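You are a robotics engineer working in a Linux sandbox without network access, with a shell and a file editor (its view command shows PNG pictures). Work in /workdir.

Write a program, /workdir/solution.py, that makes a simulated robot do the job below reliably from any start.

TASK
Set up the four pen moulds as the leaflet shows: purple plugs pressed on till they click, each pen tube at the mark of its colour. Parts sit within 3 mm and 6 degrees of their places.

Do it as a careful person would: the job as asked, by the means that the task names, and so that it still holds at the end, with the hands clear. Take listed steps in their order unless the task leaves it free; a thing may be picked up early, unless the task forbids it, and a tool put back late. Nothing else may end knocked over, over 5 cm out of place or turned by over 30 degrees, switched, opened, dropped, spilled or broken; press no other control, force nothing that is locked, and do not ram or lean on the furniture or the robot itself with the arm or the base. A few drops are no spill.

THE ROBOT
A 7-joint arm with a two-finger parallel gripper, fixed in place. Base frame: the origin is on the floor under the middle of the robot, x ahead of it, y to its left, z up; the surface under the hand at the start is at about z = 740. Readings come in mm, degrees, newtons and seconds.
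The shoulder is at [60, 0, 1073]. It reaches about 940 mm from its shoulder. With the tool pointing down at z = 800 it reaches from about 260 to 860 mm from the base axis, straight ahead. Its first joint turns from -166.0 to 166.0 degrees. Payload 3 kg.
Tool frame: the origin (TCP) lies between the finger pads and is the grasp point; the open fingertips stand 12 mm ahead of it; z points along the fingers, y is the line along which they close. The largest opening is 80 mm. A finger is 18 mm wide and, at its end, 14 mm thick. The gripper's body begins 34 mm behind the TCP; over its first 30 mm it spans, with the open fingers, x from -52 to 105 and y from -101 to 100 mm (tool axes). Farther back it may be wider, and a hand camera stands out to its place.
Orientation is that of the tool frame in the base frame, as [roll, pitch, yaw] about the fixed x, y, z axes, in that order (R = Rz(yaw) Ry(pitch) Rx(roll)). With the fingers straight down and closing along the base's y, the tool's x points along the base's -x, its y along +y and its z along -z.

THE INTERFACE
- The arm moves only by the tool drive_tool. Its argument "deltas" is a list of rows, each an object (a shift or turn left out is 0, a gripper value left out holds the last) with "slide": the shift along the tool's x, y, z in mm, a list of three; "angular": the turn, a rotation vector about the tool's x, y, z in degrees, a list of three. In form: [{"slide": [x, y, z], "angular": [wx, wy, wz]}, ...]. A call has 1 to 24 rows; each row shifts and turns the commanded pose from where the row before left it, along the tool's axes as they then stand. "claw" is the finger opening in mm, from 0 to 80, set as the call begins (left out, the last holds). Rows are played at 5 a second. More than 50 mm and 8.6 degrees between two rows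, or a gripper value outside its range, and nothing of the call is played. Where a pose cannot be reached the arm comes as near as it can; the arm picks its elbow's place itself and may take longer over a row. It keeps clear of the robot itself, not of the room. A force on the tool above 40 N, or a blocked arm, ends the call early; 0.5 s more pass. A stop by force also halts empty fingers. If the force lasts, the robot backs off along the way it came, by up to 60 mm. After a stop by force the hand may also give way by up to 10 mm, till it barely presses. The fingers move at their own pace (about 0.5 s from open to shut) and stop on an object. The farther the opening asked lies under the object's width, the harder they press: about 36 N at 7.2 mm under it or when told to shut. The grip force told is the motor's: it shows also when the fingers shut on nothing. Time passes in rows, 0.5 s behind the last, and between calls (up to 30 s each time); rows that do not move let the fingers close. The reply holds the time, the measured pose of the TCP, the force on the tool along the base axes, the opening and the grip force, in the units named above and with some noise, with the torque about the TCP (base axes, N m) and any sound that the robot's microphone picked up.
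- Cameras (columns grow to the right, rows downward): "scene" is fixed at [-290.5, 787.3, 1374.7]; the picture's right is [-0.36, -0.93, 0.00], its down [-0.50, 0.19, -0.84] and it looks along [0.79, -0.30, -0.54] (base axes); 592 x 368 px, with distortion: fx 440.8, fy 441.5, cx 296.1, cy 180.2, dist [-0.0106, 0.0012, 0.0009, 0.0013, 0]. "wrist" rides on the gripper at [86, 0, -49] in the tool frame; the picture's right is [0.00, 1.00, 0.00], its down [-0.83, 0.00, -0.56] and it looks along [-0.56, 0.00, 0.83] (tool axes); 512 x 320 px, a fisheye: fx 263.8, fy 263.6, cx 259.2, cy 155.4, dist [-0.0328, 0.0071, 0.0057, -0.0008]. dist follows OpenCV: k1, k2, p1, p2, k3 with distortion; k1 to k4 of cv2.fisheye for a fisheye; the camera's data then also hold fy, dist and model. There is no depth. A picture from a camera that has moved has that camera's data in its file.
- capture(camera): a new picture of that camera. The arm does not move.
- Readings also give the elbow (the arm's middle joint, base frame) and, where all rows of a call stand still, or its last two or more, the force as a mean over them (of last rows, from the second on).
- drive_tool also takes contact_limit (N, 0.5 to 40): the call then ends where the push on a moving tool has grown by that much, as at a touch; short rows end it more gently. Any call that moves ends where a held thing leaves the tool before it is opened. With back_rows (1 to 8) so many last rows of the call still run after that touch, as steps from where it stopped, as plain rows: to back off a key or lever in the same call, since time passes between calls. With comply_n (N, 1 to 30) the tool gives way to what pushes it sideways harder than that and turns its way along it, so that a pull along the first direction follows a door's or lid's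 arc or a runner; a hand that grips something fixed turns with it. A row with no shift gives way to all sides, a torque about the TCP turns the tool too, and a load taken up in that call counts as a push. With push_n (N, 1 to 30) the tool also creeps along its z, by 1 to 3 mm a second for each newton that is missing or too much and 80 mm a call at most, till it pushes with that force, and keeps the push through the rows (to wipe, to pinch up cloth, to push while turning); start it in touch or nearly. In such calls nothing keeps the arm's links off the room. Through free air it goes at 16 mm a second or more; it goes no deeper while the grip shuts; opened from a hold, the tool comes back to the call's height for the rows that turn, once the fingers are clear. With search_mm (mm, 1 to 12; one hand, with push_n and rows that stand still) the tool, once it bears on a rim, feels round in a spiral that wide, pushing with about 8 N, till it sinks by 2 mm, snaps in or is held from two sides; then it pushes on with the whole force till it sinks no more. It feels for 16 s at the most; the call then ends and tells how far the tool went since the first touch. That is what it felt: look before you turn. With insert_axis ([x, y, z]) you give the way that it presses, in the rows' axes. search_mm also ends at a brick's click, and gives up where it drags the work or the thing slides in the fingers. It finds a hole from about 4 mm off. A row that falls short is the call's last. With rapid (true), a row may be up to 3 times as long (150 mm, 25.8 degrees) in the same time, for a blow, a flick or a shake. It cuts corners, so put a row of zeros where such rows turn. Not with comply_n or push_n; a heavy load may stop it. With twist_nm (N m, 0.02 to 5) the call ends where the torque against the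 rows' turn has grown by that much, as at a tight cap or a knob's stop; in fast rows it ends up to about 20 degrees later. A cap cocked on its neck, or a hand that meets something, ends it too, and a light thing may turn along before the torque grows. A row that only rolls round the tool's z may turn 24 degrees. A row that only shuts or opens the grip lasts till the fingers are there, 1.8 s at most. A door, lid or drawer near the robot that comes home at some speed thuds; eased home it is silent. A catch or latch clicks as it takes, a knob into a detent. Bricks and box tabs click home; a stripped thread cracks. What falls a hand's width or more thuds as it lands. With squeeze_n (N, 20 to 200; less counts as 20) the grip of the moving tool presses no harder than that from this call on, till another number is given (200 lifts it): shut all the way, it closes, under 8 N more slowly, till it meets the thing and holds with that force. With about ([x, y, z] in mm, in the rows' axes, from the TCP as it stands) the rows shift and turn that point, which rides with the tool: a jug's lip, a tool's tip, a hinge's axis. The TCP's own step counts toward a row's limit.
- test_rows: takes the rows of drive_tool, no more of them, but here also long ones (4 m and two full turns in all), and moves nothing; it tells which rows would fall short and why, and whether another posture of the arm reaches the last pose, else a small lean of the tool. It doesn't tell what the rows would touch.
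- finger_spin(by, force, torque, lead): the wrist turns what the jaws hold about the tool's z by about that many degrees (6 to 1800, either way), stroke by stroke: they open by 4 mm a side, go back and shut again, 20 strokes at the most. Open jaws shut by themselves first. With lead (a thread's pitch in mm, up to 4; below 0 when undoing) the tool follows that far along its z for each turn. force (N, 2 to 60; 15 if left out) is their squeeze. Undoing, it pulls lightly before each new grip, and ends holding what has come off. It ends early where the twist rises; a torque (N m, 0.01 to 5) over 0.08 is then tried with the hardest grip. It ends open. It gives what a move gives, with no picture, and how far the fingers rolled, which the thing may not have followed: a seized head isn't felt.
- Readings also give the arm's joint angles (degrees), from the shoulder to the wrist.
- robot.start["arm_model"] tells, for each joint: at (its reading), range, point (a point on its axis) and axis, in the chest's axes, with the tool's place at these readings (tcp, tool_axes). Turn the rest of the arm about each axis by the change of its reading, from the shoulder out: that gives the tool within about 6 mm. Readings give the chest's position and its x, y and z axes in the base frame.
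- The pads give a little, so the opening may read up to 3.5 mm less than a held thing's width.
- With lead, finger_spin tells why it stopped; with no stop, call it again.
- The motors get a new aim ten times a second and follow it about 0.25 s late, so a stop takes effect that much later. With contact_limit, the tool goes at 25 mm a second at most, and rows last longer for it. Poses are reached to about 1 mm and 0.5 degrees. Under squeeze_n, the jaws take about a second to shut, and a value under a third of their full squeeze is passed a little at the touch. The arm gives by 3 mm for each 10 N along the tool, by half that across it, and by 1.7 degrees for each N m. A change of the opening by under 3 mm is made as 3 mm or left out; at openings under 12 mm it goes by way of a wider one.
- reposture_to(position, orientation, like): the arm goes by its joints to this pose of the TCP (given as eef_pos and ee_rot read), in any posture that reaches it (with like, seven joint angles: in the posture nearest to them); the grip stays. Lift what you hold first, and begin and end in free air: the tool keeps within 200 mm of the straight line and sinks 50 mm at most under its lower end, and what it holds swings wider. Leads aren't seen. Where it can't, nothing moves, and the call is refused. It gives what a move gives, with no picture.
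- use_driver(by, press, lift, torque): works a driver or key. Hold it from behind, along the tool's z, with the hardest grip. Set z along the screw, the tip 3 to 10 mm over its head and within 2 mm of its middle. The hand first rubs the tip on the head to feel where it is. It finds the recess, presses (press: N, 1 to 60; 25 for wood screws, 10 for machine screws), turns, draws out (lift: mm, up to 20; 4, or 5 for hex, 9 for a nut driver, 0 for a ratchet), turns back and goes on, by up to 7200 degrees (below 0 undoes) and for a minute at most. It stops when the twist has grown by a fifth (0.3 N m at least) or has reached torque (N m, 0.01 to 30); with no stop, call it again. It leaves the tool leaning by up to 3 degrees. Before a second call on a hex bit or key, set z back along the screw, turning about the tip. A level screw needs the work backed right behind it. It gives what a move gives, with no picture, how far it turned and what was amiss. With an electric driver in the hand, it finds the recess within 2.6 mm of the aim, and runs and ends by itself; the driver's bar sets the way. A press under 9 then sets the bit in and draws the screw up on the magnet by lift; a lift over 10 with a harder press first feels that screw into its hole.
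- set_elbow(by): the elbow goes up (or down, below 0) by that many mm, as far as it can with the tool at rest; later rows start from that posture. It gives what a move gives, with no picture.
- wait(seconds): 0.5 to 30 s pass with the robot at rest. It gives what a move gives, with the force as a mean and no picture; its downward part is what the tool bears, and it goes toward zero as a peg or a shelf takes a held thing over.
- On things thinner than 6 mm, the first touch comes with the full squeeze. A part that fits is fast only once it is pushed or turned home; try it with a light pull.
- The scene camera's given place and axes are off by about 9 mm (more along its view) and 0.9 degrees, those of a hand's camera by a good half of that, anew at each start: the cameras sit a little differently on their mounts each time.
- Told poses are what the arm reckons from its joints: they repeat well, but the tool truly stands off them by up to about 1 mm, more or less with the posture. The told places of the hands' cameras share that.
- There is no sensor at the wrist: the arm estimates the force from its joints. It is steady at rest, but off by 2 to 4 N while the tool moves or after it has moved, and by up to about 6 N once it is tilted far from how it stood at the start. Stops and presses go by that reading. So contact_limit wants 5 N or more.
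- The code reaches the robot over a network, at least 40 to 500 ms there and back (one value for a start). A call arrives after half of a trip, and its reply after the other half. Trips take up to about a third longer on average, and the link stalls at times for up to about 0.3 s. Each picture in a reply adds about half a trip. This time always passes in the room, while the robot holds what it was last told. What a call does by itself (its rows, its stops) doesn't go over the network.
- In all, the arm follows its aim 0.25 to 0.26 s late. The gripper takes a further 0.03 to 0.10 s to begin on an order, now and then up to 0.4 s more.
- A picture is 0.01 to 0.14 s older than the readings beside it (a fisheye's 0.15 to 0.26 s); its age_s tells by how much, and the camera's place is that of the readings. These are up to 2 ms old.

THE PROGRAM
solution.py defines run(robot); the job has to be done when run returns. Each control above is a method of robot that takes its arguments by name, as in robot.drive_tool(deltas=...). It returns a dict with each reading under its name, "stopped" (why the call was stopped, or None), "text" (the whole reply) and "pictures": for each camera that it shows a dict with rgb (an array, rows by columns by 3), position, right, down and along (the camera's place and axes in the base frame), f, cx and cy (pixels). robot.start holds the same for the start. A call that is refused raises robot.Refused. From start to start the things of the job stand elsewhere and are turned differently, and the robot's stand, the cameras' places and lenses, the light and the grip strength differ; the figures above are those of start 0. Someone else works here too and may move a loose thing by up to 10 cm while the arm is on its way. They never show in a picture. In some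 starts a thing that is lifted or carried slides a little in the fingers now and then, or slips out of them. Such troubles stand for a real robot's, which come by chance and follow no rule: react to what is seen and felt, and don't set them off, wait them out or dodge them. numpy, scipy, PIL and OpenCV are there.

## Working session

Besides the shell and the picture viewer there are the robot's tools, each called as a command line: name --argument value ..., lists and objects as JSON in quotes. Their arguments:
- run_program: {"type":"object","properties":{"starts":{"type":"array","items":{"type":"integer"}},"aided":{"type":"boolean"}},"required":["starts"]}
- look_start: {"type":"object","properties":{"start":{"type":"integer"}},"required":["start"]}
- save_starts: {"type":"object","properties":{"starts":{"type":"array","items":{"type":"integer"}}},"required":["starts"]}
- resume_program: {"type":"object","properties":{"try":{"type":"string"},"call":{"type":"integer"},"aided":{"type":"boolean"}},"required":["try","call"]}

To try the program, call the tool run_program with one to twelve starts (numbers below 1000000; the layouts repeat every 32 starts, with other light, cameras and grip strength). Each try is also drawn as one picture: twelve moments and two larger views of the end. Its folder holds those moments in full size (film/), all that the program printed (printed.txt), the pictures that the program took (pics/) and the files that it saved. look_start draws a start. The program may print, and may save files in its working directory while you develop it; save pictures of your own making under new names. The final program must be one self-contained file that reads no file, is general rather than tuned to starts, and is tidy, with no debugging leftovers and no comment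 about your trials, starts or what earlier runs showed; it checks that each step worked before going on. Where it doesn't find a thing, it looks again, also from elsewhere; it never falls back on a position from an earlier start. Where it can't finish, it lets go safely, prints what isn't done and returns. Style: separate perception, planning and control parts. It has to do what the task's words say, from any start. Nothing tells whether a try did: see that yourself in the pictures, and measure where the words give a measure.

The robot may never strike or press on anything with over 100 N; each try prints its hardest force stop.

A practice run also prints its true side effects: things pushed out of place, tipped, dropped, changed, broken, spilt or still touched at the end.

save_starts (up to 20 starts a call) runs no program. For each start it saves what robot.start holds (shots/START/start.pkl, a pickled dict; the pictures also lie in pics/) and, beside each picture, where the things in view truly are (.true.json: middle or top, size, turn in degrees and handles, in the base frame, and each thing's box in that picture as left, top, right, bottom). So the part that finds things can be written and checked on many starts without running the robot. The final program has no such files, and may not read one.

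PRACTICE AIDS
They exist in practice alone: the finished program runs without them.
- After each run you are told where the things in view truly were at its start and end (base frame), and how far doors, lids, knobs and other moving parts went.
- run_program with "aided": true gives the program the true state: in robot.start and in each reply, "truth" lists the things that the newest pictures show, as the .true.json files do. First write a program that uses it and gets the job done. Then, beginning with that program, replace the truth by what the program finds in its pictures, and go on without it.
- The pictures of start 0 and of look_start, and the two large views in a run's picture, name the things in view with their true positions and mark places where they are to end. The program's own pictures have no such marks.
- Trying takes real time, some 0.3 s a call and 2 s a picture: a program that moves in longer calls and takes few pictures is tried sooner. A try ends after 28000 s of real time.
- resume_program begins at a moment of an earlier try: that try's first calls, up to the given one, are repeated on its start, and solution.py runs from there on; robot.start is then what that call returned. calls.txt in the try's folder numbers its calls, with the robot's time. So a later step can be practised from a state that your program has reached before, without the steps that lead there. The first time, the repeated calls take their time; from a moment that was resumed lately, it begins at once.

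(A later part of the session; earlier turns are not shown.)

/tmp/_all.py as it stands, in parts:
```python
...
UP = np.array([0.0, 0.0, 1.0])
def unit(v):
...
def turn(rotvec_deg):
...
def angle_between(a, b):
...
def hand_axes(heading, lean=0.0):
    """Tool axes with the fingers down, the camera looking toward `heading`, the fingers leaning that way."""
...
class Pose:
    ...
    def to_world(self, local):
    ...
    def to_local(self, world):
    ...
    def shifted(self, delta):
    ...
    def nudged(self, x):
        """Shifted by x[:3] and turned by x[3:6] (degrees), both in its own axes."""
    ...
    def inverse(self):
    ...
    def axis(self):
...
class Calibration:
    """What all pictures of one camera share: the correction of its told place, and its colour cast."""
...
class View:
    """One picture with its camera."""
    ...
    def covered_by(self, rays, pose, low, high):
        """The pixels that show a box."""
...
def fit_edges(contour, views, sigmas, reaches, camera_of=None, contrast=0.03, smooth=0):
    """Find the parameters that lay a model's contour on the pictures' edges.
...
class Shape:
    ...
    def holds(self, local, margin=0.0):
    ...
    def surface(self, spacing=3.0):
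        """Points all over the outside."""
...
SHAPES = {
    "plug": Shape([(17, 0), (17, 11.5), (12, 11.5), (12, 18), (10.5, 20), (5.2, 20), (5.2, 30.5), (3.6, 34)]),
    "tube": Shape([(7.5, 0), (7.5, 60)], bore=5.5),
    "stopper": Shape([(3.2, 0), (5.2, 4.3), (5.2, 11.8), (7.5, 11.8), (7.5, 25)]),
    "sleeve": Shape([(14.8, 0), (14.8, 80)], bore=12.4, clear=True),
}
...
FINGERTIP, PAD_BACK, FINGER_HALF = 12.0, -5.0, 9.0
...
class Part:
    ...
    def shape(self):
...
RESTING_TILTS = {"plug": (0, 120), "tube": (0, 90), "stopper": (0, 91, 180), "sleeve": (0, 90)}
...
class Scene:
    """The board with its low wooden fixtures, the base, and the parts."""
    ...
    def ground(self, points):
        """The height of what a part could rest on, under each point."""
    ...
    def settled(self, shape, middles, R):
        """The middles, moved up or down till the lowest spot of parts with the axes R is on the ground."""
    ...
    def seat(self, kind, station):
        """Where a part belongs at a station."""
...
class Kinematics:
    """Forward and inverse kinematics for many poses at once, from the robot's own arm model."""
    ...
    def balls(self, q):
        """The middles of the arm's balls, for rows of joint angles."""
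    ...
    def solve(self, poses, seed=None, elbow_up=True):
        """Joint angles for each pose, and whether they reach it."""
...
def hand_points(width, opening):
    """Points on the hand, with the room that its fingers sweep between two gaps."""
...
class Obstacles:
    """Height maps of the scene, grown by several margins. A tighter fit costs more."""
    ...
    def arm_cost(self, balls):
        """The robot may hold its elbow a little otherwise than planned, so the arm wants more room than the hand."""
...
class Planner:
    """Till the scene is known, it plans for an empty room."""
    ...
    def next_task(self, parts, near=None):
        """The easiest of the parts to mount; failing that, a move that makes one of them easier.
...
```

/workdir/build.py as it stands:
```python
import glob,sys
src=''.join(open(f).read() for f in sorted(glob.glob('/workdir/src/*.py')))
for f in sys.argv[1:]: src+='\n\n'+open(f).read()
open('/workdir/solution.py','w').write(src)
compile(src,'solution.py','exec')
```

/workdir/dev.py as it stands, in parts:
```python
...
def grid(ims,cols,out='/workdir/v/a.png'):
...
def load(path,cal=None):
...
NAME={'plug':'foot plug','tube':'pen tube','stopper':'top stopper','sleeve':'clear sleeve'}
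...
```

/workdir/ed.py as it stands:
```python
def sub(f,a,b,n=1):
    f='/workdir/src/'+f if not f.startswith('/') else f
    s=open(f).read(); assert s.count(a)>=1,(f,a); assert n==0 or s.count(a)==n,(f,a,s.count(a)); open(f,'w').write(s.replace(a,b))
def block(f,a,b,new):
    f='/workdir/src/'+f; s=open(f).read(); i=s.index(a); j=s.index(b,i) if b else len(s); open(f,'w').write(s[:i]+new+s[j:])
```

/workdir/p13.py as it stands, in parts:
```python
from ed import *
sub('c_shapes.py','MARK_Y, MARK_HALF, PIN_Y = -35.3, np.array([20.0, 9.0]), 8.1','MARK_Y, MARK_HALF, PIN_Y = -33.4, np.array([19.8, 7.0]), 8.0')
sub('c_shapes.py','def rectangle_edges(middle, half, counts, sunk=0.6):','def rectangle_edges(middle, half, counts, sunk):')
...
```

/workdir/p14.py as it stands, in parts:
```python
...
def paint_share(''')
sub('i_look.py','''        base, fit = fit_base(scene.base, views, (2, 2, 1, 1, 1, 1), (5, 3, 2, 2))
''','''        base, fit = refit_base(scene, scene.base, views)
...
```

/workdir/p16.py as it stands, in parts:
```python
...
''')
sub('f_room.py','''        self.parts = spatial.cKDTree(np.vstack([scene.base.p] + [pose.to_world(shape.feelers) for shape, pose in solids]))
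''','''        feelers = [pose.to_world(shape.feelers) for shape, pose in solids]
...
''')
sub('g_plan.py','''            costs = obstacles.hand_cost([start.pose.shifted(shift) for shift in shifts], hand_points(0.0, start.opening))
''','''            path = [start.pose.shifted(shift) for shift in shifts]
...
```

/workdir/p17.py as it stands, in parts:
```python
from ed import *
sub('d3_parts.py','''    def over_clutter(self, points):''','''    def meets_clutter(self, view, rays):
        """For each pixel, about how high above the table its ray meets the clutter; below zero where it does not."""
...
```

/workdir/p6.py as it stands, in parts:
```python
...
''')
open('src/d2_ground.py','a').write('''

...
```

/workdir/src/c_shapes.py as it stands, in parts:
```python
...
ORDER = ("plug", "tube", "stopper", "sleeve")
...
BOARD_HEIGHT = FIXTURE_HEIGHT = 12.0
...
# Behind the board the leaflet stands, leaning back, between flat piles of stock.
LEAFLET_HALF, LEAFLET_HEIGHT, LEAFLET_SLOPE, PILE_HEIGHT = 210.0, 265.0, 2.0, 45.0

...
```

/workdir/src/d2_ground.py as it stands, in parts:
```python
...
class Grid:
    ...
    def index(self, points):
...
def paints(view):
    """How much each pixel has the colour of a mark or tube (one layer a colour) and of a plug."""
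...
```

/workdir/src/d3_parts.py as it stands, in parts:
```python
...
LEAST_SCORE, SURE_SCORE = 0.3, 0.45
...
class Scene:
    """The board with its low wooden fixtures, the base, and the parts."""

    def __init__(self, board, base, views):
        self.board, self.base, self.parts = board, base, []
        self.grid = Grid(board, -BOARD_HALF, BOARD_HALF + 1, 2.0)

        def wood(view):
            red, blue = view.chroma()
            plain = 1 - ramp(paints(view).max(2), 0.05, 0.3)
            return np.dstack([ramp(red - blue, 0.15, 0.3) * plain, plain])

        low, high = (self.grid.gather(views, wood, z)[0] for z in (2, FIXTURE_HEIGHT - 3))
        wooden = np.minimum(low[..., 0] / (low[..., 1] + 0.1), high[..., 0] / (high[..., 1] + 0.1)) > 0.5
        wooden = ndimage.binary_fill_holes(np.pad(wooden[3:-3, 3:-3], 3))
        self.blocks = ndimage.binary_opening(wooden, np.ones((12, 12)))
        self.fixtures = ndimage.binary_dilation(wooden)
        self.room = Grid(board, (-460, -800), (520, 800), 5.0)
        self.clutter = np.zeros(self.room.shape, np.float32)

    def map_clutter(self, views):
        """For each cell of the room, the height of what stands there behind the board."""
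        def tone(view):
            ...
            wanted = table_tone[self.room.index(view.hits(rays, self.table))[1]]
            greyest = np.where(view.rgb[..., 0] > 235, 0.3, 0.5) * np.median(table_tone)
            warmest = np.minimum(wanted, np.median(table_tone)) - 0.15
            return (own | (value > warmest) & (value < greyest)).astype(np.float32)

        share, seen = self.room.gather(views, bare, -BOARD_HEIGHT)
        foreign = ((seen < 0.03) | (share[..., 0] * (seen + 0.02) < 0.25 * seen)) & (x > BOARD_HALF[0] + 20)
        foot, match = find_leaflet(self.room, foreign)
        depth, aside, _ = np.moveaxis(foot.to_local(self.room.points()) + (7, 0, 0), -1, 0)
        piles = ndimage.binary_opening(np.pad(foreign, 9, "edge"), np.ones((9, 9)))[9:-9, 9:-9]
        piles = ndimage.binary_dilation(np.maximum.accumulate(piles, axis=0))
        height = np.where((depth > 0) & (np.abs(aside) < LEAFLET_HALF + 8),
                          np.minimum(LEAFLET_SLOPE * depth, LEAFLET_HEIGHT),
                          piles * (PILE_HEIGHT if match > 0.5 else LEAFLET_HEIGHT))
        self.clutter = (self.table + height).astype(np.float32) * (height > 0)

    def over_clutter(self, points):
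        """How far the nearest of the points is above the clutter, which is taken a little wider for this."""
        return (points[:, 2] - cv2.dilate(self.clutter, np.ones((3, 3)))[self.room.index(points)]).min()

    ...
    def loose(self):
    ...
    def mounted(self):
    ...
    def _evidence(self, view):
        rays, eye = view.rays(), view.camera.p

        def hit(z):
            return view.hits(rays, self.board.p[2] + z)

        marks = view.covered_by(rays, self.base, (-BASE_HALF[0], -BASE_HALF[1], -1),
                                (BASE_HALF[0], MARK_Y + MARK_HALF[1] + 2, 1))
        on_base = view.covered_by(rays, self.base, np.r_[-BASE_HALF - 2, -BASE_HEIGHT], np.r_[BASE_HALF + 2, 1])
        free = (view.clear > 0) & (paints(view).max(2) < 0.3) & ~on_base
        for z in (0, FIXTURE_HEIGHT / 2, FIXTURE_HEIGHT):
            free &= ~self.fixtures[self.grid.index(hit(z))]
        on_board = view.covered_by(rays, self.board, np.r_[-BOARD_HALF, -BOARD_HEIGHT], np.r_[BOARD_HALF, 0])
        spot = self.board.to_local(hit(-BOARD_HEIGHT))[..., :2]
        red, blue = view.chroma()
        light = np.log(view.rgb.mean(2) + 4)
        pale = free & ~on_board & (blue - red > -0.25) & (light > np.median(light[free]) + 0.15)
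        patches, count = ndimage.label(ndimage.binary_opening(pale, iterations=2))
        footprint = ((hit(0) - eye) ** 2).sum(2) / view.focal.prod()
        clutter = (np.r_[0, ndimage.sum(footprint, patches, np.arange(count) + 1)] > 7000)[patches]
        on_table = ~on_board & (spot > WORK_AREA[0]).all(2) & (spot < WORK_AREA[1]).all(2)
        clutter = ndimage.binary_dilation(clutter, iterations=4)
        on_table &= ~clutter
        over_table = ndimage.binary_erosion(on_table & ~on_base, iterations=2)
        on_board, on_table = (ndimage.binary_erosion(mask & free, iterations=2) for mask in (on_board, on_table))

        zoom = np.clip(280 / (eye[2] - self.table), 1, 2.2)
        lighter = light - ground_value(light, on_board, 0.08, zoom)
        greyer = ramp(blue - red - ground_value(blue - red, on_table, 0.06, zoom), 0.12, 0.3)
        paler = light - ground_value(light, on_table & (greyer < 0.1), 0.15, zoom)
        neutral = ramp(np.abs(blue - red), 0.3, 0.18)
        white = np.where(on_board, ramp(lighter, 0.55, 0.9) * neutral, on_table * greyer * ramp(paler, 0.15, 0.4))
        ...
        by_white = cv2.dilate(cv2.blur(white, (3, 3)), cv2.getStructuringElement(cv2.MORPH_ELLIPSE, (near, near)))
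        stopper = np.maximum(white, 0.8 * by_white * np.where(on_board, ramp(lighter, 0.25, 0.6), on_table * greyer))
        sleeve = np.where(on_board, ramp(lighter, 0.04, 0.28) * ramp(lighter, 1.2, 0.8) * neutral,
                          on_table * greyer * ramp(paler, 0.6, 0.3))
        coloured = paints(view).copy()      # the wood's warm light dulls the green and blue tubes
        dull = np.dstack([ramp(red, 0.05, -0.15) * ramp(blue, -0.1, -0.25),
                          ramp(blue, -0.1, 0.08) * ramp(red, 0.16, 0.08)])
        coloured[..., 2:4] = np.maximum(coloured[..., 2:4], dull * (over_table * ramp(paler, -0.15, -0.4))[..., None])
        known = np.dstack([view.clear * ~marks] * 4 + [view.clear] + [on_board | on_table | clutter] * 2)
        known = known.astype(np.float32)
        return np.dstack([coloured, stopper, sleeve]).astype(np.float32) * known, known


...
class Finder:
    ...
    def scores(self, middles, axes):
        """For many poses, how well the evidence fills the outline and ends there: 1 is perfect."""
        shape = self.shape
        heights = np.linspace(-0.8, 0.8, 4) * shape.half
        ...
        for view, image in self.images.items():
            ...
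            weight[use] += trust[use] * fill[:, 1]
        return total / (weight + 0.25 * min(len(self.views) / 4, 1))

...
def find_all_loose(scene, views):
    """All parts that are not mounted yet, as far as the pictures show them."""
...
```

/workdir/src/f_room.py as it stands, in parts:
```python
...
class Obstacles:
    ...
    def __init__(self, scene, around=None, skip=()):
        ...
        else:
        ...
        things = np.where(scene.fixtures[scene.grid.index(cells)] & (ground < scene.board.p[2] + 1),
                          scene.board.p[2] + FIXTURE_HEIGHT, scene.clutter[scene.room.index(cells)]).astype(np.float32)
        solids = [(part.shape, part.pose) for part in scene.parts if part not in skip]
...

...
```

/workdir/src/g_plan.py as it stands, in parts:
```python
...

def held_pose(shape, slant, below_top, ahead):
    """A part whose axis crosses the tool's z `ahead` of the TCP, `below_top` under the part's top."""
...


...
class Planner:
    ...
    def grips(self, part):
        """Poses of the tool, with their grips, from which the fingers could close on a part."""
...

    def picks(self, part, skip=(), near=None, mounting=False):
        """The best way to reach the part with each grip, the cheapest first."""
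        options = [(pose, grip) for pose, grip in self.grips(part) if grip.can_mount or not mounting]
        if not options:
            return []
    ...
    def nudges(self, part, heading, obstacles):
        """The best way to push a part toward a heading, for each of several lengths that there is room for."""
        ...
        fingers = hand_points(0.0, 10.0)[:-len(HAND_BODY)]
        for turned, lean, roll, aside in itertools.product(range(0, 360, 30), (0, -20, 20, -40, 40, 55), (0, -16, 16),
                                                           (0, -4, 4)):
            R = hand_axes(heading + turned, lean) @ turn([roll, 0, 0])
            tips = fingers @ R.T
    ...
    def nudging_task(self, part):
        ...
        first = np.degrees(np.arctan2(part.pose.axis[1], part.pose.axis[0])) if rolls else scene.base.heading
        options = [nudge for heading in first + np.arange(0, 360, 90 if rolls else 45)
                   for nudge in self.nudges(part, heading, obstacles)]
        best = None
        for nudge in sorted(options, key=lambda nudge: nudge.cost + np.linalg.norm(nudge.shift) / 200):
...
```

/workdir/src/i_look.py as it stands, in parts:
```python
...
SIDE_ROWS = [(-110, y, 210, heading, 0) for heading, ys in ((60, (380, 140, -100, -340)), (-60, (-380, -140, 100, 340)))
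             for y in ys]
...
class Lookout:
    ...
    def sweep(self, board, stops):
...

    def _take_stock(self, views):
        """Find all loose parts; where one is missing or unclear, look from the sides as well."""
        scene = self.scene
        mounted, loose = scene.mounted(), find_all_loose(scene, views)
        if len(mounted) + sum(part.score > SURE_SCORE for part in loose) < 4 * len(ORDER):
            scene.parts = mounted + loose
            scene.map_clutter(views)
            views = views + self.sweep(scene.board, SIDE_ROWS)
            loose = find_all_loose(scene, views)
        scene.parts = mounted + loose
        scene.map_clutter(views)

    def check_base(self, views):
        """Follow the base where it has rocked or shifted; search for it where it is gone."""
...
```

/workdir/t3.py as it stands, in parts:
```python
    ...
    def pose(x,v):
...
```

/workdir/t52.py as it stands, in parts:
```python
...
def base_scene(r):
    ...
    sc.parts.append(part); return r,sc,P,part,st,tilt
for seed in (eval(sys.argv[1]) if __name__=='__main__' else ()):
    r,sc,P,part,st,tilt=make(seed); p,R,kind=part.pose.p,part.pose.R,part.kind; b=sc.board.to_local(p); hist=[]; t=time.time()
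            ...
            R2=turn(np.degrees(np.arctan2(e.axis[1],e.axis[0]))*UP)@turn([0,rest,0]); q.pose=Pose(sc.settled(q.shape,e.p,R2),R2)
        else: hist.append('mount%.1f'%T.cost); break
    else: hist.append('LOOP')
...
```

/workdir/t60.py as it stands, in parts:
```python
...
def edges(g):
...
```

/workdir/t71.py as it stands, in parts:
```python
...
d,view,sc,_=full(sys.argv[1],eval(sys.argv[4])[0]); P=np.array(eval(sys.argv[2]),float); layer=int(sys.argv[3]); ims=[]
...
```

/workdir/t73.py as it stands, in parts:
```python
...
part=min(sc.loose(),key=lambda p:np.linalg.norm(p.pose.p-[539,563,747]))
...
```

```bash
cd /workdir && cat > p18.py <<'EOF'
from ed import *
sub('c_shapes.py','''LEAFLET_HALF, LEAFLET_HEIGHT, LEAFLET_SLOPE, PILE_HEIGHT = 210.0, 265.0, 2.0, 45.0''',
'''LEAFLET_HALF, LEAFLET_HEIGHT, LEAFLET_LEAN, PILE_HEIGHT = 210.0, 265.0, 28.0, 45.0''')
open('src/d2_ground.py','a').write('''

def fit_leaflet(foot, views):
    """Refine the leaflet's pose on its edges. Its origin is the middle of the lower edge, its z runs up the face."""
    lean, sides = Pose(np.zeros(3), turn([0, LEAFLET_LEAN, 0])), (-LEAFLET_HALF, LEAFLET_HALF)
    points = lean.to_world([(0, y, 0) for y in np.linspace(-200, 200, 50)]
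                           + [(0, y, z) for y in sides for z in np.linspace(8, 140, 16)])
    tangents = np.repeat(lean.R.T[1:], (50, 32), axis=0)

    def contour(x, view, full):
        edge = foot.nudged(x).to_world(points)
        return edge, tangents @ foot.R.T, np.linalg.norm(edge - view.camera.p, axis=1) < 480

    return foot.nudged(fit_edges(contour, views, (4, 4, 1, 0, 0, 1), (7, 5, 3, 2, 2), contrast=0.1).x) @ lean
''')
sub('d3_parts.py','''    """The board with its low wooden fixtures, the base, and the parts."""''',
'''    """The board with its low wooden fixtures, the base, the parts, and the clutter behind them."""''')
sub('d3_parts.py','''        self.clutter = np.zeros(self.room.shape, np.float32)

    def map_clutter(self, views):
        """For each cell of the room, the height of what stands there behind the board."""''',
'''        self.leaflet = self.piles = self.clutter = None
        self.map_clutter(views)

    def map_clutter(self, views):
        """Find the leaflet and the piles behind the board, and map their heights."""''')
block('d3_parts.py','''        depth, aside, _ = np.moveaxis(foot.to_local''','''    def over_clutter''',
'''        self.leaflet = fit_leaflet(foot.shifted((2.5 - BOARD_HEIGHT) * UP), views)
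        piles = ndimage.binary_opening(np.pad(foreign, 9, "edge"), np.ones((9, 9)))[9:-9, 9:-9]
        piles = ndimage.binary_dilation(np.maximum.accumulate(piles, axis=0))
        if match > 0.5:
            depth, aside, _ = np.moveaxis(foot.to_local(self.room.points()), -1, 0)
            piles &= (depth > 40) | (depth < -15) | (np.abs(aside) > LEAFLET_HALF + 15)
        self.piles = piles * (self.table + (PILE_HEIGHT if match > 0.5 else LEAFLET_HEIGHT))
        self.clutter = self.clutter_at(self.room.points())

    def clutter_at(self, points):
        """The height of the leaflet or of a pile at each point; zero where there is neither."""
        face, (away, along, _) = self.leaflet.p - 2.5 * self.leaflet.R[:, 0], self.leaflet.R.T
        height = face[2] - (points - face)[..., :2] @ away[:2] / away[2]
        under = (height > self.table + 2) & (np.abs((points - face) @ along) < LEAFLET_HALF + 4)
        height = np.where(under, np.minimum(height, self.table + LEAFLET_HEIGHT), 0)
        return np.maximum(height, self.piles[self.room.index(points)]).astype(np.float32)

    def behind_leaflet(self, points):
        depth, aside, _ = np.moveaxis(self.leaflet.to_local(points), -1, 0)
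        return (depth > -3) & (np.abs(aside) < LEAFLET_HALF + 3)

''')
sub('d3_parts.py','''        free = (view.clear > 0) & (paints(view).max(2) < 0.3) & ~on_base
''','''        sheet, hem = (view.covered_by(rays, self.leaflet, (-1, -LEAFLET_HALF - 2, -2), (3, LEAFLET_HALF + 2, top))
                      for top in (LEAFLET_HEIGHT + 35, 35))
        free = (view.clear > 0) & (paints(view).max(2) < 0.3) & ~on_base & ~sheet
''')
sub('d3_parts.py','''        clutter = ndimage.binary_dilation(clutter, iterations=4)
        on_table &= ~clutter
''','''        clutter = ndimage.binary_dilation(clutter, iterations=4) | sheet
        on_table &= ~clutter
''')
sub('d3_parts.py','''[on_board | on_table | clutter] * 2)''','''[on_board | on_table | clutter & ~hem] * 2)''')
sub('d3_parts.py','''        return total / (weight + 0.25 * min(len(self.views) / 4, 1))''',
'''        return total / (weight + 0.25 * min(len(self.views) / 4, 1)) * ~self.scene.behind_leaflet(middles)''')
sub('f_room.py','''scene.clutter[scene.room.index(cells)])''','''scene.clutter_at(cells))''')
block('i_look.py','''    def _take_stock(self, views):''','''    def check_base''','''    def _take_stock(self, views):
        """Find all loose parts; where one is missing or unclear, look from the sides as well."""
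        scene = self.scene

        def find_parts(views):
            scene.parts = scene.mounted() + find_all_loose(scene, views)
            scene.map_clutter(views)

        find_parts(views)
        if len(scene.mounted()) + sum(part.score > SURE_SCORE for part in scene.loose()) < 4 * len(ORDER):
            find_parts(views + self.sweep(scene.board, SIDE_ROWS))

''')
EOF
python3 p18.py && python3 t73.py && python3 t71.py 028_start77 "(525,659,748)" 5 "range(84,150)"; cat t62.py
```

```text
locate [-0.62  0.2  -0.65] 0.7351706637556294 [-0.05  1.   -0.02]
132 143 [('stopper', array([526., 653., 752.]), 0.5)]
132 151 [('stopper', array([526., 653., 752.]), 0.47)]
151 170 [('stopper', array([526., 653., 752.]), 0.46)]
170 189 [('stopper', array([526., 653., 752.]), 0.45)]
[181.7   87.34  -3.65]
import os; os.environ['OMP_NUM_THREADS']='1'; os.environ['OPENBLAS_NUM_THREADS']='1'
from dev import *
cv2.setNumThreads(1)
E=[]
for r in sorted(glob.glob('runs/02[345]_*'))[int(sys.argv[1])::2]:
    d=pickle.load(open(r+'/data.pkl','rb')); V=d['views']; cal=Calibration()
    n=min(j for j,o in enumerate(V) if o['scene']); s=V[n]['scene']
    views=[View(o['pic'],cal,Pose(o['p'],o['R']),o['gap']) for o in V[:n]]
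    sw,cl=views[:-8],views[-8:]; board=find_board(sw,752.); base,fit=calibrate(find_base(board,sw),cl,sw)
    sc=Scene(fit_board(board,sw)[0],base,sw); P=find_all_loose(sc,sw); sc.parts=P
    T=[t for o in V[:n] for t in o['truth'] or []]; tb=[t for t in T if 'base' in t['name']][0]
    e=np.array([p.pose.p-min((t['centre'] for t in T if t['name']==NAME[p.kind]),key=lambda c:np.linalg.norm(c-p.pose.p)) for p in P if p.kind!='plug']); e=e[np.linalg.norm(e,axis=1)<10]
    print(r[5:],'%.2f %.2f'%(fit.support,refit_base(sc,base,sw)[1].support),len(P),'min %.2f'%min(p.score for p in P),'dmount',cal.mount-d['cal'][0],'base',base.p-tb['centre']-7*base.axis,'parts',e.mean(0),flush=True)
```

```bash
cd /workdir && cat > t78.py <<'EOF'
# first surveys: present code against v1
import os; os.environ['OMP_NUM_THREADS']='1'; os.environ['OPENBLAS_NUM_THREADS']='1'
import dev,final_v1,pickle,glob,sys,cv2,numpy as np
cv2.setNumThreads(1)
for r in sorted(glob.glob('runs/02[456]_*'))[int(sys.argv[1])::2]:
    d=pickle.load(open(r+'/data.pkl','rb')); V=d['views']; n=min(j for j,o in enumerate(V) if o['scene']); s=V[n]['scene']; out=[]
    T=[t for o in V[:n] for t in o['truth'] or []]
    for M in (final_v1,dev):
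        cal=M.Calibration(*d['cal']); sw=[M.View(o['pic'],cal,M.Pose(o['p'],o['R']),o['gap']) for o in V[:n-8]]
        sc=M.Scene(M.Pose(*s['board']),M.Pose(*s['base']),sw); P=M.find_all_loose(sc,sw); sc.parts=P; sc.map_clutter(sw)
        false=[p for p in P if p.kind!='plug' and min(np.linalg.norm(t['centre']-p.pose.p) for t in T if t['name']==dev.NAME[p.kind])>10]
        out.append('%d false %d min st %.2f sl %.2f clut %d'%(len(P),len(false),min(p.score for p in P if p.kind=='stopper'),min(p.score for p in P if p.kind=='sleeve'),(sc.clutter>0).sum()))
    print(r[5:],' | '.join(out),flush=True)
EOF
(timeout 570 python3 t78.py 0 > /tmp/a.txt 2>&1 &  timeout 570 python3 t78.py 1 > /tmp/b.txt 2>&1; wait); cat /tmp/a.txt /tmp/b.txt
```

```text
024_start29 16 false 0 min st 0.89 sl 0.66 clut 15134 | 16 false 0 min st 0.89 sl 0.66 clut 15037
024_start33 16 false 0 min st 0.55 sl 0.75 clut 16692 | 16 false 0 min st 0.55 sl 0.75 clut 16592
024_start35 16 false 0 min st 0.84 sl 0.66 clut 15954 | 16 false 0 min st 0.84 sl 0.66 clut 15893
024_start37 16 false 0 min st 0.63 sl 0.66 clut 17026 | 16 false 0 min st 0.63 sl 0.66 clut 16994
024_start39 16 false 0 min st 0.65 sl 0.69 clut 16789 | 16 false 0 min st 0.65 sl 0.69 clut 16664
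024_start41 16 false 0 min st 0.83 sl 1.09 clut 15457 | 16 false 0 min st 0.83 sl 1.09 clut 15399
025_start42 16 false 0 min st 0.75 sl 0.67 clut 16801 | 16 false 0 min st 0.75 sl 0.67 clut 16767
025_start45 16 false 0 min st 0.53 sl 0.69 clut 17557 | 16 false 0 min st 0.53 sl 0.70 clut 17496
025_start47 16 false 0 min st 0.88 sl 0.68 clut 14917 | 16 false 0 min st 0.88 sl 0.68 clut 14803
025_start49 16 false 0 min st 0.73 sl 0.71 clut 18027 | 16 false 0 min st 0.73 sl 0.71 clut 17943
025_start51 16 false 0 min st 0.60 sl 0.71 clut 15150 | 16 false 0 min st 0.60 sl 0.71 clut 15087
025_start53 16 false 0 min st 0.76 sl 0.74 clut 16796 | 16 false 0 min st 0.76 sl 0.74 clut 16724
026_start54 16 false 0 min st 0.91 sl 0.78 clut 17216 | 16 false 0 min st 0.91 sl 0.78 clut 17113
026_start56 16 false 0 min st 0.78 sl 0.58 clut 17210 | 16 false 0 min st 0.78 sl 0.58 clut 17088
026_start58 16 false 0 min st 0.85 sl 0.81 clut 15431 | 16 false 0 min st 0.85 sl 0.81 clut 15346
026_start60 16 false 0 min st 0.75 sl 0.60 clut 15875 | 16 false 0 min st 0.75 sl 0.60 clut 15828
026_start62 16 false 0 min st 0.81 sl 0.79 clut 17290 | 16 false 0 min st 0.81 sl 0.79 clut 17253
026_start64 16 false 0 min st 0.52 sl 0.77 clut 14949 | 16 false 0 min st 0.52 sl 0.77 clut 14873
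024_start32 16 false 0 min st 0.55 sl 0.70 clut 17063 | 16 false 0 min st 0.55 sl 0.70 clut 16992
024_start34 16 false 0 min st 0.63 sl 0.61 clut 15703 | 16 false 0 min st 0.63 sl 0.61 clut 15668
024_start36 16 false 0 min st 0.53 sl 0.67 clut 16340 | 16 false 0 min st 0.53 sl 0.67 clut 16233
024_start38 16 false 0 min st 0.60 sl 0.64 clut 17189 | 16 false 0 min st 0.60 sl 0.64 clut 17083
024_start40 16 false 0 min st 0.61 sl 0.64 clut 18319 | 16 false 0 min st 0.60 sl 0.64 clut 18260
024_start44 16 false 0 min st 0.59 sl 0.64 clut 17845 | 16 false 0 min st 0.59 sl 0.64 clut 17814
025_start43 16 false 0 min st 0.81 sl 0.71 clut 18252 | 16 false 0 min st 0.81 sl 0.71 clut 18169
025_start46 16 false 0 min st 0.64 sl 0.59 clut 14729 | 16 false 0 min st 0.64 sl 0.59 clut 14614
025_start48 16 false 0 min st 1.00 sl 0.59 clut 17374 | 16 false 0 min st 1.00 sl 0.59 clut 17279
025_start50 16 false 0 min st 0.59 sl 0.84 clut 17023 | 16 false 0 min st 0.59 sl 0.84 clut 16894
025_start52 16 false 0 min st 0.84 sl 0.75 clut 17110 | 16 false 0 min st 0.84 sl 0.75 clut 16984
025_start54 16 false 0 min st 0.88 sl 0.76 clut 17129 | 16 false 0 min st 0.88 sl 0.76 clut 17027
026_start55 16 false 0 min st 0.89 sl 0.76 clut 17456 | 16 false 0 min st 0.89 sl 0.76 clut 17364
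026_start57 16 false 0 min st 0.83 sl 0.85 clut 17038 | 16 false 0 min st 0.83 sl 0.85 clut 16918
026_start59 16 false 0 min st 0.54 sl 0.62 clut 16730 | 16 false 0 min st 0.54 sl 0.63 clut 16637
026_start61 16 false 0 min st 0.91 sl 0.37 clut 14470 | 16 false 0 min st 0.91 sl 0.37 clut 14367
026_start63 16 false 0 min st 0.67 sl 0.65 clut 18347 | 16 false 0 min st 0.67 sl 0.65 clut 18228
026_start65 16 false 0 min st 0.57 sl 0.80 clut 16599 | 16 false 0 min st 0.57 sl 0.80 clut 16495
```

```bash
cd /workdir; cat > t79.py <<'EOF'
# offline: parts against the leaflet's foot
import t52
from t52 import *
runs=['028_start77','026_start55','026_start57','026_start62','026_start63','025_start45','025_start48','025_start50','026_start58']
def make(seed):
    rng=np.random.default_rng(seed); r=runs[seed%len(runs)]; start,sc,parts=base_scene(r)
    P=Planner(Kinematics(start)); P.scene=sc
    kind=ORDER[rng.choice([0,1,2,2,2,3])]; st=int(rng.integers(4)); L=ORDER.index(kind)
    sc.parts=[Part(k,Pose(p,R),c,None,1) for k,c,_,p,R in parts if ORDER.index(k)>L]
    sc.parts+=[Part(k,sc.seat(k,s),s if k=='tube' else None,s) for k in ORDER[:L+1] for s in range(4) if (k,s)!=(kind,st)]
    F=sc.leaflet; S=SHAPES[kind]; away=unit(F.R[:,0]*(1,1,0))
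    while True:
        tilt=rng.choice({'plug':[0,120,120],'tube':[90],'stopper':[0,91,91,91,91],'sleeve':[90]}[kind])
        hd=F.heading+rng.choice([-90,90])+(rng.normal(0,10) if kind!='plug' and rng.random()<.8 else rng.uniform(0,360))
        R=turn(hd*UP)@turn([0,tilt,0]); p=F.to_world([0,rng.uniform(-200,200),0]); p[2]=sc.table-(S.feelers@R.T)[:,2].min()
        p=p-away*(F.to_local(p+S.feelers@R.T)[:,0].max()/np.cos(np.radians(28))+rng.choice([0,0,3,8]))
        part=Part(kind,Pose(p,R),st if kind=='tube' else None,None,1)
        pts=part.pose.to_world(S.surface(3.)); g=sc.ground(pts)
        if (pts[:,2]<g-0.7).any() or any(o.shape.holds(o.pose.to_local(pts),0.5).any() for o in sc.parts): continue
        break
    sc.parts.append(part); return r,sc,P,part,st,tilt
for seed in (eval(sys.argv[1]) if __name__=='__main__' else ()):
    r,sc,P,part,st,tilt=make(seed); p,R,kind=part.pose.p,part.pose.R,part.kind; b=sc.board.to_local(p); hist=[]; t=time.time()
    for i in range(6):
        T=P.next_task([part])
        if T is None: hist.append('NONE'); break
        if isinstance(T,Nudge):
            hist.append('nudge%d@%d'%(np.linalg.norm(T.shift),(np.degrees(np.arctan2(T.shift[1],T.shift[0]))-sc.leaflet.heading+180)%360-180)); q=T.part; e=q.pose.shifted(T.shift); e.p=sc.settled(q.shape,e.p,e.R); q.pose=e
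        elif T.station is None:
            q=T.part; hist.append('move' if q is part else 'unblock')
            if q is part: break
            e=T.place.pose@T.grip.held; q.moves+=1
            tl=angle_between(e.axis,UP); rest=(0 if tl<50 else 120) if q.kind=='plug' else min(RESTING_TILTS[q.kind],key=lambda x:abs(x-tl))
            R2=turn(np.degrees(np.arctan2(e.axis[1],e.axis[0]))*UP)@turn([0,rest,0]); q.pose=Pose(sc.settled(q.shape,e.p,R2),R2)
        else: hist.append('mount%.1f'%T.cost); break
    else: hist.append('LOOP')
    print(seed,r[9:],kind,tilt,b[:2].round(),'hd %d'%np.degrees(np.arctan2(*(sc.board.R.T@R[:,2])[1::-1])),'r%d'%np.hypot(*p[:2]),' '.join(hist),'%.0fs'%(time.time()-t),flush=True)
EOF
(timeout 570 python3 t79.py "range(0,40,2)" > /tmp/a.txt 2>&1 &  timeout 570 python3 t79.py "range(1,40,2)" > /tmp/b.txt 2>&1; wait); sort -n /tmp/a.txt /tmp/b.txt
```

```text
0 77 sleeve 90 [179. 119.] hd 93 r843 nudge119@91 move 7s
1 55 stopper 91 [ 174. -100.] hd 77 r816 nudge50@-102 nudge50@122 nudge80@-102 nudge14@167 NONE 27s
2 57 sleeve 90 [165.  38.] hd -61 r870 NONE 3s
3 62 stopper 0 [ 175. -123.] hd 0 r871 NONE 4s
4 63 stopper 91 [195.  41.] hd 124 r802 NONE 3s
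5 45 stopper 0 [ 195. -185.] hd 0 r869 NONE 4s
6 48 stopper 91 [213.  76.] hd -105 r820 nudge25@98 nudge50@-126 nudge50@-171 move 20s
7 50 sleeve 90 [188. -67.] hd 77 r913 NONE 3s
8 58 stopper 91 [209. 167.] hd 89 r818 NONE 3s
9 77 stopper 91 [175.  80.] hd -81 r835 NONE 5s
10 55 stopper 91 [176. -19.] hd -35 r797 NONE 3s
11 57 plug 120 [ 157. -190.] hd 121 r886 NONE 3s
12 62 stopper 91 [185. -21.] hd 91 r856 NONE 3s
13 63 sleeve 90 [ 172. -174.] hd -170 r795 mount1.2 1s
14 45 plug 120 [167. 137.] hd 165 r835 move 0s
15 48 sleeve 90 [193.  39.] hd 66 r799 nudge50@80 NONE 10s
16 50 stopper 91 [211.  61.] hd -82 r918 NONE 3s
17 58 stopper 0 [226. -95.] hd 0 r852 NONE 4s
18 77 sleeve 90 [166. 181.] hd -98 r843 nudge80@-101 nudge80@-101 mount3.3 15s
19 55 stopper 91 [ 183. -100.] hd 84 r825 NONE 3s
20 57 sleeve 90 [176. -39.] hd -91 r883 NONE 4s
21 62 tube 90 [185.  92.] hd -79 r842 NONE 2s
22 63 stopper 91 [201. -18.] hd -90 r807 NONE 3s
23 45 plug 120 [ 180. -161.] hd 138 r849 NONE 2s
24 48 stopper 91 [208.  32.] hd -105 r813 NONE 3s
25 50 stopper 91 [ 196. -187.] hd -115 r952 NONE 3s
26 58 sleeve 90 [196. 143.] hd 108 r804 nudge80@105 mount1.1 5s
27 77 plug 0 [178. -77.] hd 0 r836 NONE 2s
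28 55 stopper 91 [ 177. -204.] hd 85 r855 nudge80@-102 nudge24@-147 mount1.9 13s
29 57 sleeve 90 [ 165. -151.] hd 83 r885 NONE 5s
30 62 plug 120 [190.  76.] hd -63 r848 NONE 3s
31 63 stopper 91 [190.  69.] hd -94 r799 nudge80@-95 NONE 9s
32 45 sleeve 90 [173.  68.] hd 98 r832 NONE 3s
33 48 sleeve 90 [175.  50.] hd -12 r781 mount1.2 1s
34 50 plug 0 [201.  73.] hd 0 r908 NONE 4s
35 58 plug 120 [198. 197.] hd -110 r810 nudge119@-99 move 4s
36 77 stopper 91 [179.  67.] hd 57 r837 NONE 3s
37 55 plug 120 [172.  57.] hd 115 r782 NONE 3s
38 57 tube 90 [199. 169.] hd -93 r918 NONE 2s
39 62 sleeve 90 [182.  71.] hd -104 r840 NONE 5s
```

```bash
cd /workdir && cat > p19.py <<'EOF'
from ed import *
sub('g_plan.py','''def held_pose(shape, slant, below_top, ahead):''','''class EndGrip(Grip):
    """A lying part held by its two ends, to get it out of a corner."""
    slant = 90.0

    def with_part_at(self, held):
        return EndGrip(self.kind, held, self.width, self.cost, False)


def held_pose(shape, slant, below_top, ahead):''')
sub('g_plan.py','''    def picks(self, part, skip=(), near=None, mounting=False):
        """The best way to reach the part with each grip, the cheapest first."""
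        options = [(pose, grip) for pose, grip in self.grips(part) if grip.can_mount or not mounting]
''','''    def end_grips(self, part):
        """Poses of the tool, with their grips, from which the fingers could close on the ends of a lying part."""
        shape, heading = part.shape, np.degrees(np.arctan2(part.pose.axis[1], part.pose.axis[0]))
        if part.kind not in ("tube", "stopper") or abs(part.tilt - 90) > 6:
            return
        for side, lean, aside in itertools.product((-90, 90), range(-50, 51, 10), (0, -3, 3, -6, 6)):
            R = hand_axes(heading + side, lean)
            corner = FINGER_HALF * abs(R[2, 0]) + aside * R[2, 0]
            ahead = FINGERTIP + (shape.radius - 1.3 - corner) / R[2, 2]
            if ahead < FINGERTIP:
                pose = Pose(part.pose.p - R @ (aside, 0, ahead), R)
                cost = 1.0 + abs(aside) / 10 + max(ahead - 8, 0) / 5
                yield pose, EndGrip(part.kind, pose.inverse() @ part.pose, shape.length, cost, False)

    def picks(self, part, skip=(), near=None, mounting=False):
        """The best way to reach the part with each grip, the cheapest first."""
        options = [(pose, grip) for pose, grip in itertools.chain(self.grips(part), self.end_grips(part))
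                   if grip.can_mount or not mounting]
''')
sub('g_plan.py','''        for turned, lean, roll, aside in itertools.product(range(0, 360, 30), (0, -20, 20, -40, 40, 55), (0, -16, 16),
                                                           (0, -4, 4)):
''','''        asides = part.shape.radius * np.array([0, -0.55, 0.55])
        for turned, lean, roll, aside in itertools.product(range(0, 360, 30), (0, -20, 20, -40, 40, 55), (0, -16, 16),
                                                           asides):
''')
sub('g_plan.py','''        options = [nudge for heading in first + np.arange(0, 360, 90 if rolls else 45)
                   for nudge in self.nudges(part, heading, obstacles)]
''','''        headings = list(first + np.arange(0, 360, 90 if rolls else 45))
        if scene.behind_leaflet(part.pose.p + 45 * scene.leaflet.R[:, 0]):
            headings += list(scene.leaflet.heading + np.array([-120, -105, 105, 120]))
        options = [nudge for heading in headings for nudge in self.nudges(part, heading, obstacles)]
''')
EOF
python3 p19.py; (timeout 570 python3 t79.py "range(0,40,2)" > /tmp/a.txt 2>&1 &  timeout 570 python3 t79.py "range(1,40,2)" > /tmp/b.txt 2>&1; wait); sort -n /tmp/a.txt /tmp/b.txt
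```

```text
0 77 sleeve 90 [179. 119.] hd 93 r843 nudge119@91 move 7s
1 55 stopper 91 [ 174. -100.] hd 77 r816 move 1s
2 57 sleeve 90 [165.  38.] hd -61 r870 NONE 5s
3 62 stopper 0 [ 175. -123.] hd 0 r871 NONE 5s
4 63 stopper 91 [195.  41.] hd 124 r802 NONE 5s
5 45 stopper 0 [ 195. -185.] hd 0 r869 NONE 5s
6 48 stopper 91 [213.  76.] hd -105 r820 move 1s
7 50 sleeve 90 [188. -67.] hd 77 r913 NONE 4s
8 58 stopper 91 [209. 167.] hd 89 r818 NONE 4s
9 77 stopper 91 [175.  80.] hd -81 r835 move 1s
10 55 stopper 91 [176. -19.] hd -35 r797 nudge119@-105 nudge80@-102 mount2.5 18s
11 57 plug 120 [ 157. -190.] hd 121 r886 nudge25@105 nudge24@95 NONE 16s
12 62 stopper 91 [185. -21.] hd 91 r856 NONE 5s
13 63 sleeve 90 [ 172. -174.] hd -170 r795 mount1.2 1s
14 45 plug 120 [167. 137.] hd 165 r835 move 0s
15 48 sleeve 90 [193.  39.] hd 66 r799 nudge50@80 NONE 16s
16 50 stopper 91 [211.  61.] hd -82 r918 NONE 4s
17 58 stopper 0 [226. -95.] hd 0 r852 NONE 5s
18 77 sleeve 90 [166. 181.] hd -98 r843 nudge80@105 mount2.3 13s
19 55 stopper 91 [ 183. -100.] hd 84 r825 NONE 5s
20 57 sleeve 90 [176. -39.] hd -91 r883 NONE 5s
21 62 tube 90 [185.  92.] hd -79 r842 nudge24@-105 move 7s
22 63 stopper 91 [201. -18.] hd -90 r807 NONE 4s
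23 45 plug 120 [ 180. -161.] hd 138 r849 NONE 4s
24 48 stopper 91 [208.  32.] hd -105 r813 move 1s
25 50 stopper 91 [ 196. -187.] hd -115 r952 NONE 5s
26 58 sleeve 90 [196. 143.] hd 108 r804 nudge80@105 mount1.1 11s
27 77 plug 0 [178. -77.] hd 0 r836 NONE 4s
28 55 stopper 91 [ 177. -204.] hd 85 r855 move 1s
29 57 sleeve 90 [ 165. -151.] hd 83 r885 NONE 6s
30 62 plug 120 [190.  76.] hd -63 r848 NONE 5s
31 63 stopper 91 [190.  69.] hd -94 r799 nudge119@-95 move 7s
32 45 sleeve 90 [173.  68.] hd 98 r832 NONE 7s
33 48 sleeve 90 [175.  50.] hd -12 r781 mount1.2 1s
34 50 plug 0 [201.  73.] hd 0 r908 NONE 6s
35 58 plug 120 [198. 197.] hd -110 r810 nudge80@105 move 7s
36 77 stopper 91 [179.  67.] hd 57 r837 nudge120@105 move 7s
37 55 plug 120 [172.  57.] hd 115 r782 nudge80@-105 move 6s
38 57 tube 90 [199. 169.] hd -93 r918 NONE 4s
39 62 sleeve 90 [182.  71.] hd -104 r840 NONE 8s
```

```bash
cd /workdir && cat > t80.py <<'EOF'
from t79 import *
for seed in eval(sys.argv[1]):
    r,sc,P,part,st,tilt=make(seed); O=Obstacles(sc,part.pose.p,[part]); print(seed,r,sc.leaflet.to_local(part.pose.p),'base',sc.board.to_local(sc.base.p)[:2].round(),round(sc.base.heading-sc.board.heading),'part',sc.board.to_local(part.pose.p)[:2].round())
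    for pose,g in P.end_grips(part):
        pts=pose.to_world(hand_points(g.width,g.width+6)); bad=pts[:,2]<O.maps[0][O.grid.index(pts)]
        q,ok=P.kinematics.solve([pose]); loc=pose.to_local(pts[bad])
        if bad.any() and len(sys.argv)<3: continue
        print('  lean %d'%np.degrees(np.arcsin(pose.axis@unit(sc.leaflet.R[:,0]*(1,1,0)))),'cam',np.sign(pose.R[:,0]@sc.leaflet.R[:,0]),g.held.p,'bad',bad.sum(),loc.mean(0) if bad.any() else '','ik',ok[0],'arm',O.arm_cost(P.kinematics.balls(q)))
EOF
python3 t80.py "[8,12,19,22]"; python3 t80.py "[22]" all | awk 'NR%2==1' | head -40
```

```text
8 026_start58 [ -7.94 147.96   1.16] base [-84.  81.] 174 part [209. 167.]
12 026_start62 [ -7.22 -60.04   2.01] base [-102.   32.] -21 part [185. -21.]
19 026_start55 [ -8.43 -75.78   1.86] base [-89.  35.] 168 part [ 183. -100.]
22 026_start63 [ -7.21 -16.27   1.01] base [-25.   0.] -90 part [201. -18.]
22 026_start63 [ -7.21 -16.27   1.01] base [-25.   0.] -90 part [201. -18.]
  lean 49 cam 1.0 [-6.    0.    5.93] bad 80 [ 0.45 -1.22 12.  ] ik False arm [inf]
  lean 39 cam 1.0 [-3.   -0.    8.94] bad 48 [ 3.5  -8.65 12.  ] ik True arm [inf]
  lean 29 cam 1.0 [ 0.    0.   10.04] bad 63 [ 57.49  -6.09 -17.  ] ik True arm [inf]
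  lean 29 cam 1.0 [ 3.    0.   11.77] bad 35 [ 71.8   -8.41 -22.89] ik True arm [inf]
  lean 19 cam 1.0 [ 0.   -0.    8.68] bad 129 [ 70.35  -2.09 -33.38] ik True arm [0.69]
  lean 19 cam 1.0 [3.   0.   9.77] bad 102 [ 81.84  -3.79 -39.93] ik True arm [0.88]
  lean 19 cam 1.0 [ 6.    0.   10.86] bad 81 [ 91.4   -2.66 -44.43] ik True arm [1.06]
  lean 9 cam 1.0 [-3.   -0.    6.76] bad 224 [ 66.44  -3.27 -42.69] ik True arm [0.]
  lean 9 cam 1.0 [-6.    0.    6.23] bad 264 [ 58.81  -4.91 -38.73] ik True arm [0.]
  lean 0 cam 1.0 [0.  0.  5.8] bad 280 [ 63.77  -9.55 -49.83] ik True arm [0.]
  lean 0 cam 1.0 [ 3.  -0.   5.8] bad 240 [ 70.9   -6.36 -53.19] ik True arm [0.]
  lean 0 cam 1.0 [6.  0.  5.8] bad 211 [ 77.98  -3.98 -57.72] ik True arm [0.]
  lean -9 cam 1.0 [-3.   -0.    7.82] bad 600 [ 42.53 -18.25 -53.13] ik True arm [0.]
  lean -9 cam 1.0 [-6.   -0.    8.35] bad 738 [ 37.4  -15.25 -51.13] ik True arm [0.]
  lean -19 cam 1.0 [0.   0.   8.68] bad 966 [ 36.54 -11.16 -71.47] ik False arm [0.]
  lean -19 cam 1.0 [3.   0.   7.59] bad 823 [ 40.82 -13.61 -76.63] ik False arm [0.]
  lean -19 cam 1.0 [6.   0.   6.49] bad 711 [ 44.46 -17.12 -79.91] ik False arm [0.]
  lean -29 cam 1.0 [-3.   -0.   11.77] bad 1468 [ 26.06  -8.78 -73.47] ik False arm [0.]
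  lean -29 cam 1.0 [ 6.   -0.    6.57] bad 1080 [ 34.29 -12.19 -85.07] ik False arm [0.]
  lean -39 cam 1.0 [3.   0.   8.94] bad 1620 [ 21.64  -9.6  -82.49] ik False arm [0.]
  lean -49 cam 1.0 [3.   0.   9.51] bad 2091 [ 12.18  -8.6  -81.44] ik False arm [0.]
  lean -49 cam -1.0 [-3.   -0.    9.51] bad 2062 [ -7.97   1.64 -81.1 ] ik False arm [0.]
  lean -39 cam -1.0 [ 0.   -0.   11.46] bad 1722 [-14.7    2.28 -78.48] ik False arm [0.]
  lean -39 cam -1.0 [-6.   -0.    6.42] bad 1423 [-19.01   3.02 -84.78] ik False arm [0.]
  lean -29 cam -1.0 [-3.  -0.   8.3] bad 1176 [-24.36   5.24 -78.4 ] ik False arm [0.]
  lean -29 cam -1.0 [-6.    0.    6.57] bad 1043 [-26.67   5.99 -83.56] ik False arm [0.]
  lean -19 cam -1.0 [-3.   -0.    7.59] bad 776 [-30.53  11.54 -73.44] ik False arm [0.]
  lean -19 cam -1.0 [-6.    0.    6.49] bad 663 [-32.64  15.7  -76.39] ik False arm [0.]
  lean -9 cam -1.0 [ 0.   -0.    7.29] bad 443 [-31.08  23.02 -51.53] ik True arm [0.]
  lean -9 cam -1.0 [3.   0.   7.82] bad 565 [-28.25  20.1  -50.09] ik True arm [0.]
  lean -9 cam -1.0 [6.   0.   8.35] bad 709 [-25.69  15.95 -48.71] ik True arm [0.]
  lean 0 cam -1.0 [-3.   0.   5.8] bad 149 [-38.75  13.88 -40.56] ik True arm [0.]
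  lean 0 cam -1.0 [-6.   0.   5.8] bad 114 [-43.39  11.89 -44.51] ik True arm [0.]
  lean 9 cam -1.0 [ 0.   -0.    7.29] bad 81 [-29.68  10.28 -19.29] ik True arm [0.]
  lean 9 cam -1.0 [ 3.   -0.    6.76] bad 115 [-27.39  10.01 -19.15] ik True arm [0.]
  lean 9 cam -1.0 [ 6.   -0.    6.23] bad 160 [-24.44  11.23 -18.74] ik True arm [0.]
  lean 19 cam -1.0 [-3.    0.    9.77] bad 19 [-6.79 15.89 12.  ] ik True arm [0.89]
  lean 19 cam -1.0 [-6.   -0.   10.86] bad 8 [-8.25 22.7  12.  ] ik True arm [1.07]
  lean 29 cam -1.0 [-0.   -0.   10.04] bad 66 [ 54.53   5.55 -18.61] ik True arm [inf]
```

```bash
cd /workdir && python3 - <<'EOF'
from ed import *
sub('d3_parts.py','self.leaflet.p - 2.5 * self.leaflet.R[:, 0]','self.leaflet.p - 1.5 * self.leaflet.R[:, 0]')
sub('g_plan.py','range(-50, 51, 10), (0, -3, 3, -6, 6))','range(-50, 51, 5), np.arange(-8, 9, 2))')
EOF
(timeout 570 python3 t79.py "range(0,40,2)" > /tmp/a.txt 2>&1 &  timeout 570 python3 t79.py "range(1,40,2)" > /tmp/b.txt 2>&1; wait); sort -n /tmp/a.txt /tmp/b.txt
```

```text
0 77 sleeve 90 [179. 119.] hd 93 r843 nudge119@91 mount2.9 7s
1 55 stopper 91 [ 174. -100.] hd 77 r816 move 1s
2 57 sleeve 90 [165.  38.] hd -61 r870 NONE 5s
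3 62 stopper 0 [ 175. -123.] hd 0 r871 NONE 5s
4 63 stopper 91 [195.  41.] hd 124 r802 NONE 5s
5 45 stopper 0 [ 195. -185.] hd 0 r869 NONE 5s
6 48 stopper 91 [213.  76.] hd -105 r820 move 1s
7 50 sleeve 90 [188. -67.] hd 77 r913 NONE 4s
8 58 stopper 91 [209. 167.] hd 89 r818 move 1s
9 77 stopper 91 [175.  80.] hd -81 r835 move 1s
10 55 stopper 91 [176. -19.] hd -35 r797 nudge119@-102 nudge80@-105 mount2.7 23s
11 57 plug 120 [ 157. -190.] hd 121 r886 nudge25@105 NONE 10s
12 62 stopper 91 [185. -21.] hd 91 r856 NONE 4s
13 63 sleeve 90 [ 172. -174.] hd -170 r795 mount1.2 1s
14 45 plug 120 [167. 137.] hd 165 r835 move 0s
15 48 sleeve 90 [193.  39.] hd 66 r799 nudge50@80 NONE 16s
16 50 stopper 91 [211.  61.] hd -82 r918 NONE 5s
17 58 stopper 0 [226. -95.] hd 0 r852 NONE 5s
18 77 sleeve 90 [166. 181.] hd -98 r843 nudge80@105 mount2.3 13s
19 55 stopper 91 [ 183. -100.] hd 84 r825 move 1s
20 57 sleeve 90 [176. -39.] hd -91 r883 NONE 6s
21 62 tube 90 [185.  92.] hd -79 r842 move 1s
22 63 stopper 91 [201. -18.] hd -90 r807 NONE 5s
23 45 plug 120 [ 180. -161.] hd 138 r849 NONE 4s
24 48 stopper 91 [208.  32.] hd -105 r813 move 1s
25 50 stopper 91 [ 196. -187.] hd -115 r952 NONE 5s
26 58 sleeve 90 [196. 143.] hd 108 r804 nudge80@105 mount1.1 10s
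27 77 plug 0 [178. -77.] hd 0 r836 NONE 4s
28 55 stopper 91 [ 177. -204.] hd 85 r855 move 1s
29 57 sleeve 90 [ 165. -151.] hd 83 r885 NONE 6s
30 62 plug 120 [190.  76.] hd -63 r848 nudge120@105 move 7s
31 63 stopper 91 [190.  69.] hd -94 r799 move 1s
32 45 sleeve 90 [173.  68.] hd 98 r832 NONE 6s
33 48 sleeve 90 [175.  50.] hd -12 r781 mount1.2 1s
34 50 plug 0 [201.  73.] hd 0 r908 NONE 6s
35 58 plug 120 [198. 197.] hd -110 r810 nudge80@105 move 8s
36 77 stopper 91 [179.  67.] hd 57 r837 nudge120@105 move 8s
37 55 plug 120 [172.  57.] hd 115 r782 nudge80@-105 move 6s
38 57 tube 90 [199. 169.] hd -93 r918 move 1s
39 62 sleeve 90 [182.  71.] hd -104 r840 nudge25@81 nudge120@105 nudge80@81 mount2.8 30s
```

```bash
cd /workdir; grep -n "v8[3-7]" runs/028_start77/log.txt | head; python3 resume.py 028_start77 84
```

```text
165:  786 c378    again v84 stopper 0.37 [0.1 0.6 0.3] tilt 91 err [ 12.9 -96.2  -0.7] tilt 91
167:  810 c389    again v87 stopper 0.34 [110.7  68.3   0.2] tilt 91 err [123.4 -28.5  -0.7] tilt 91
call 378
```

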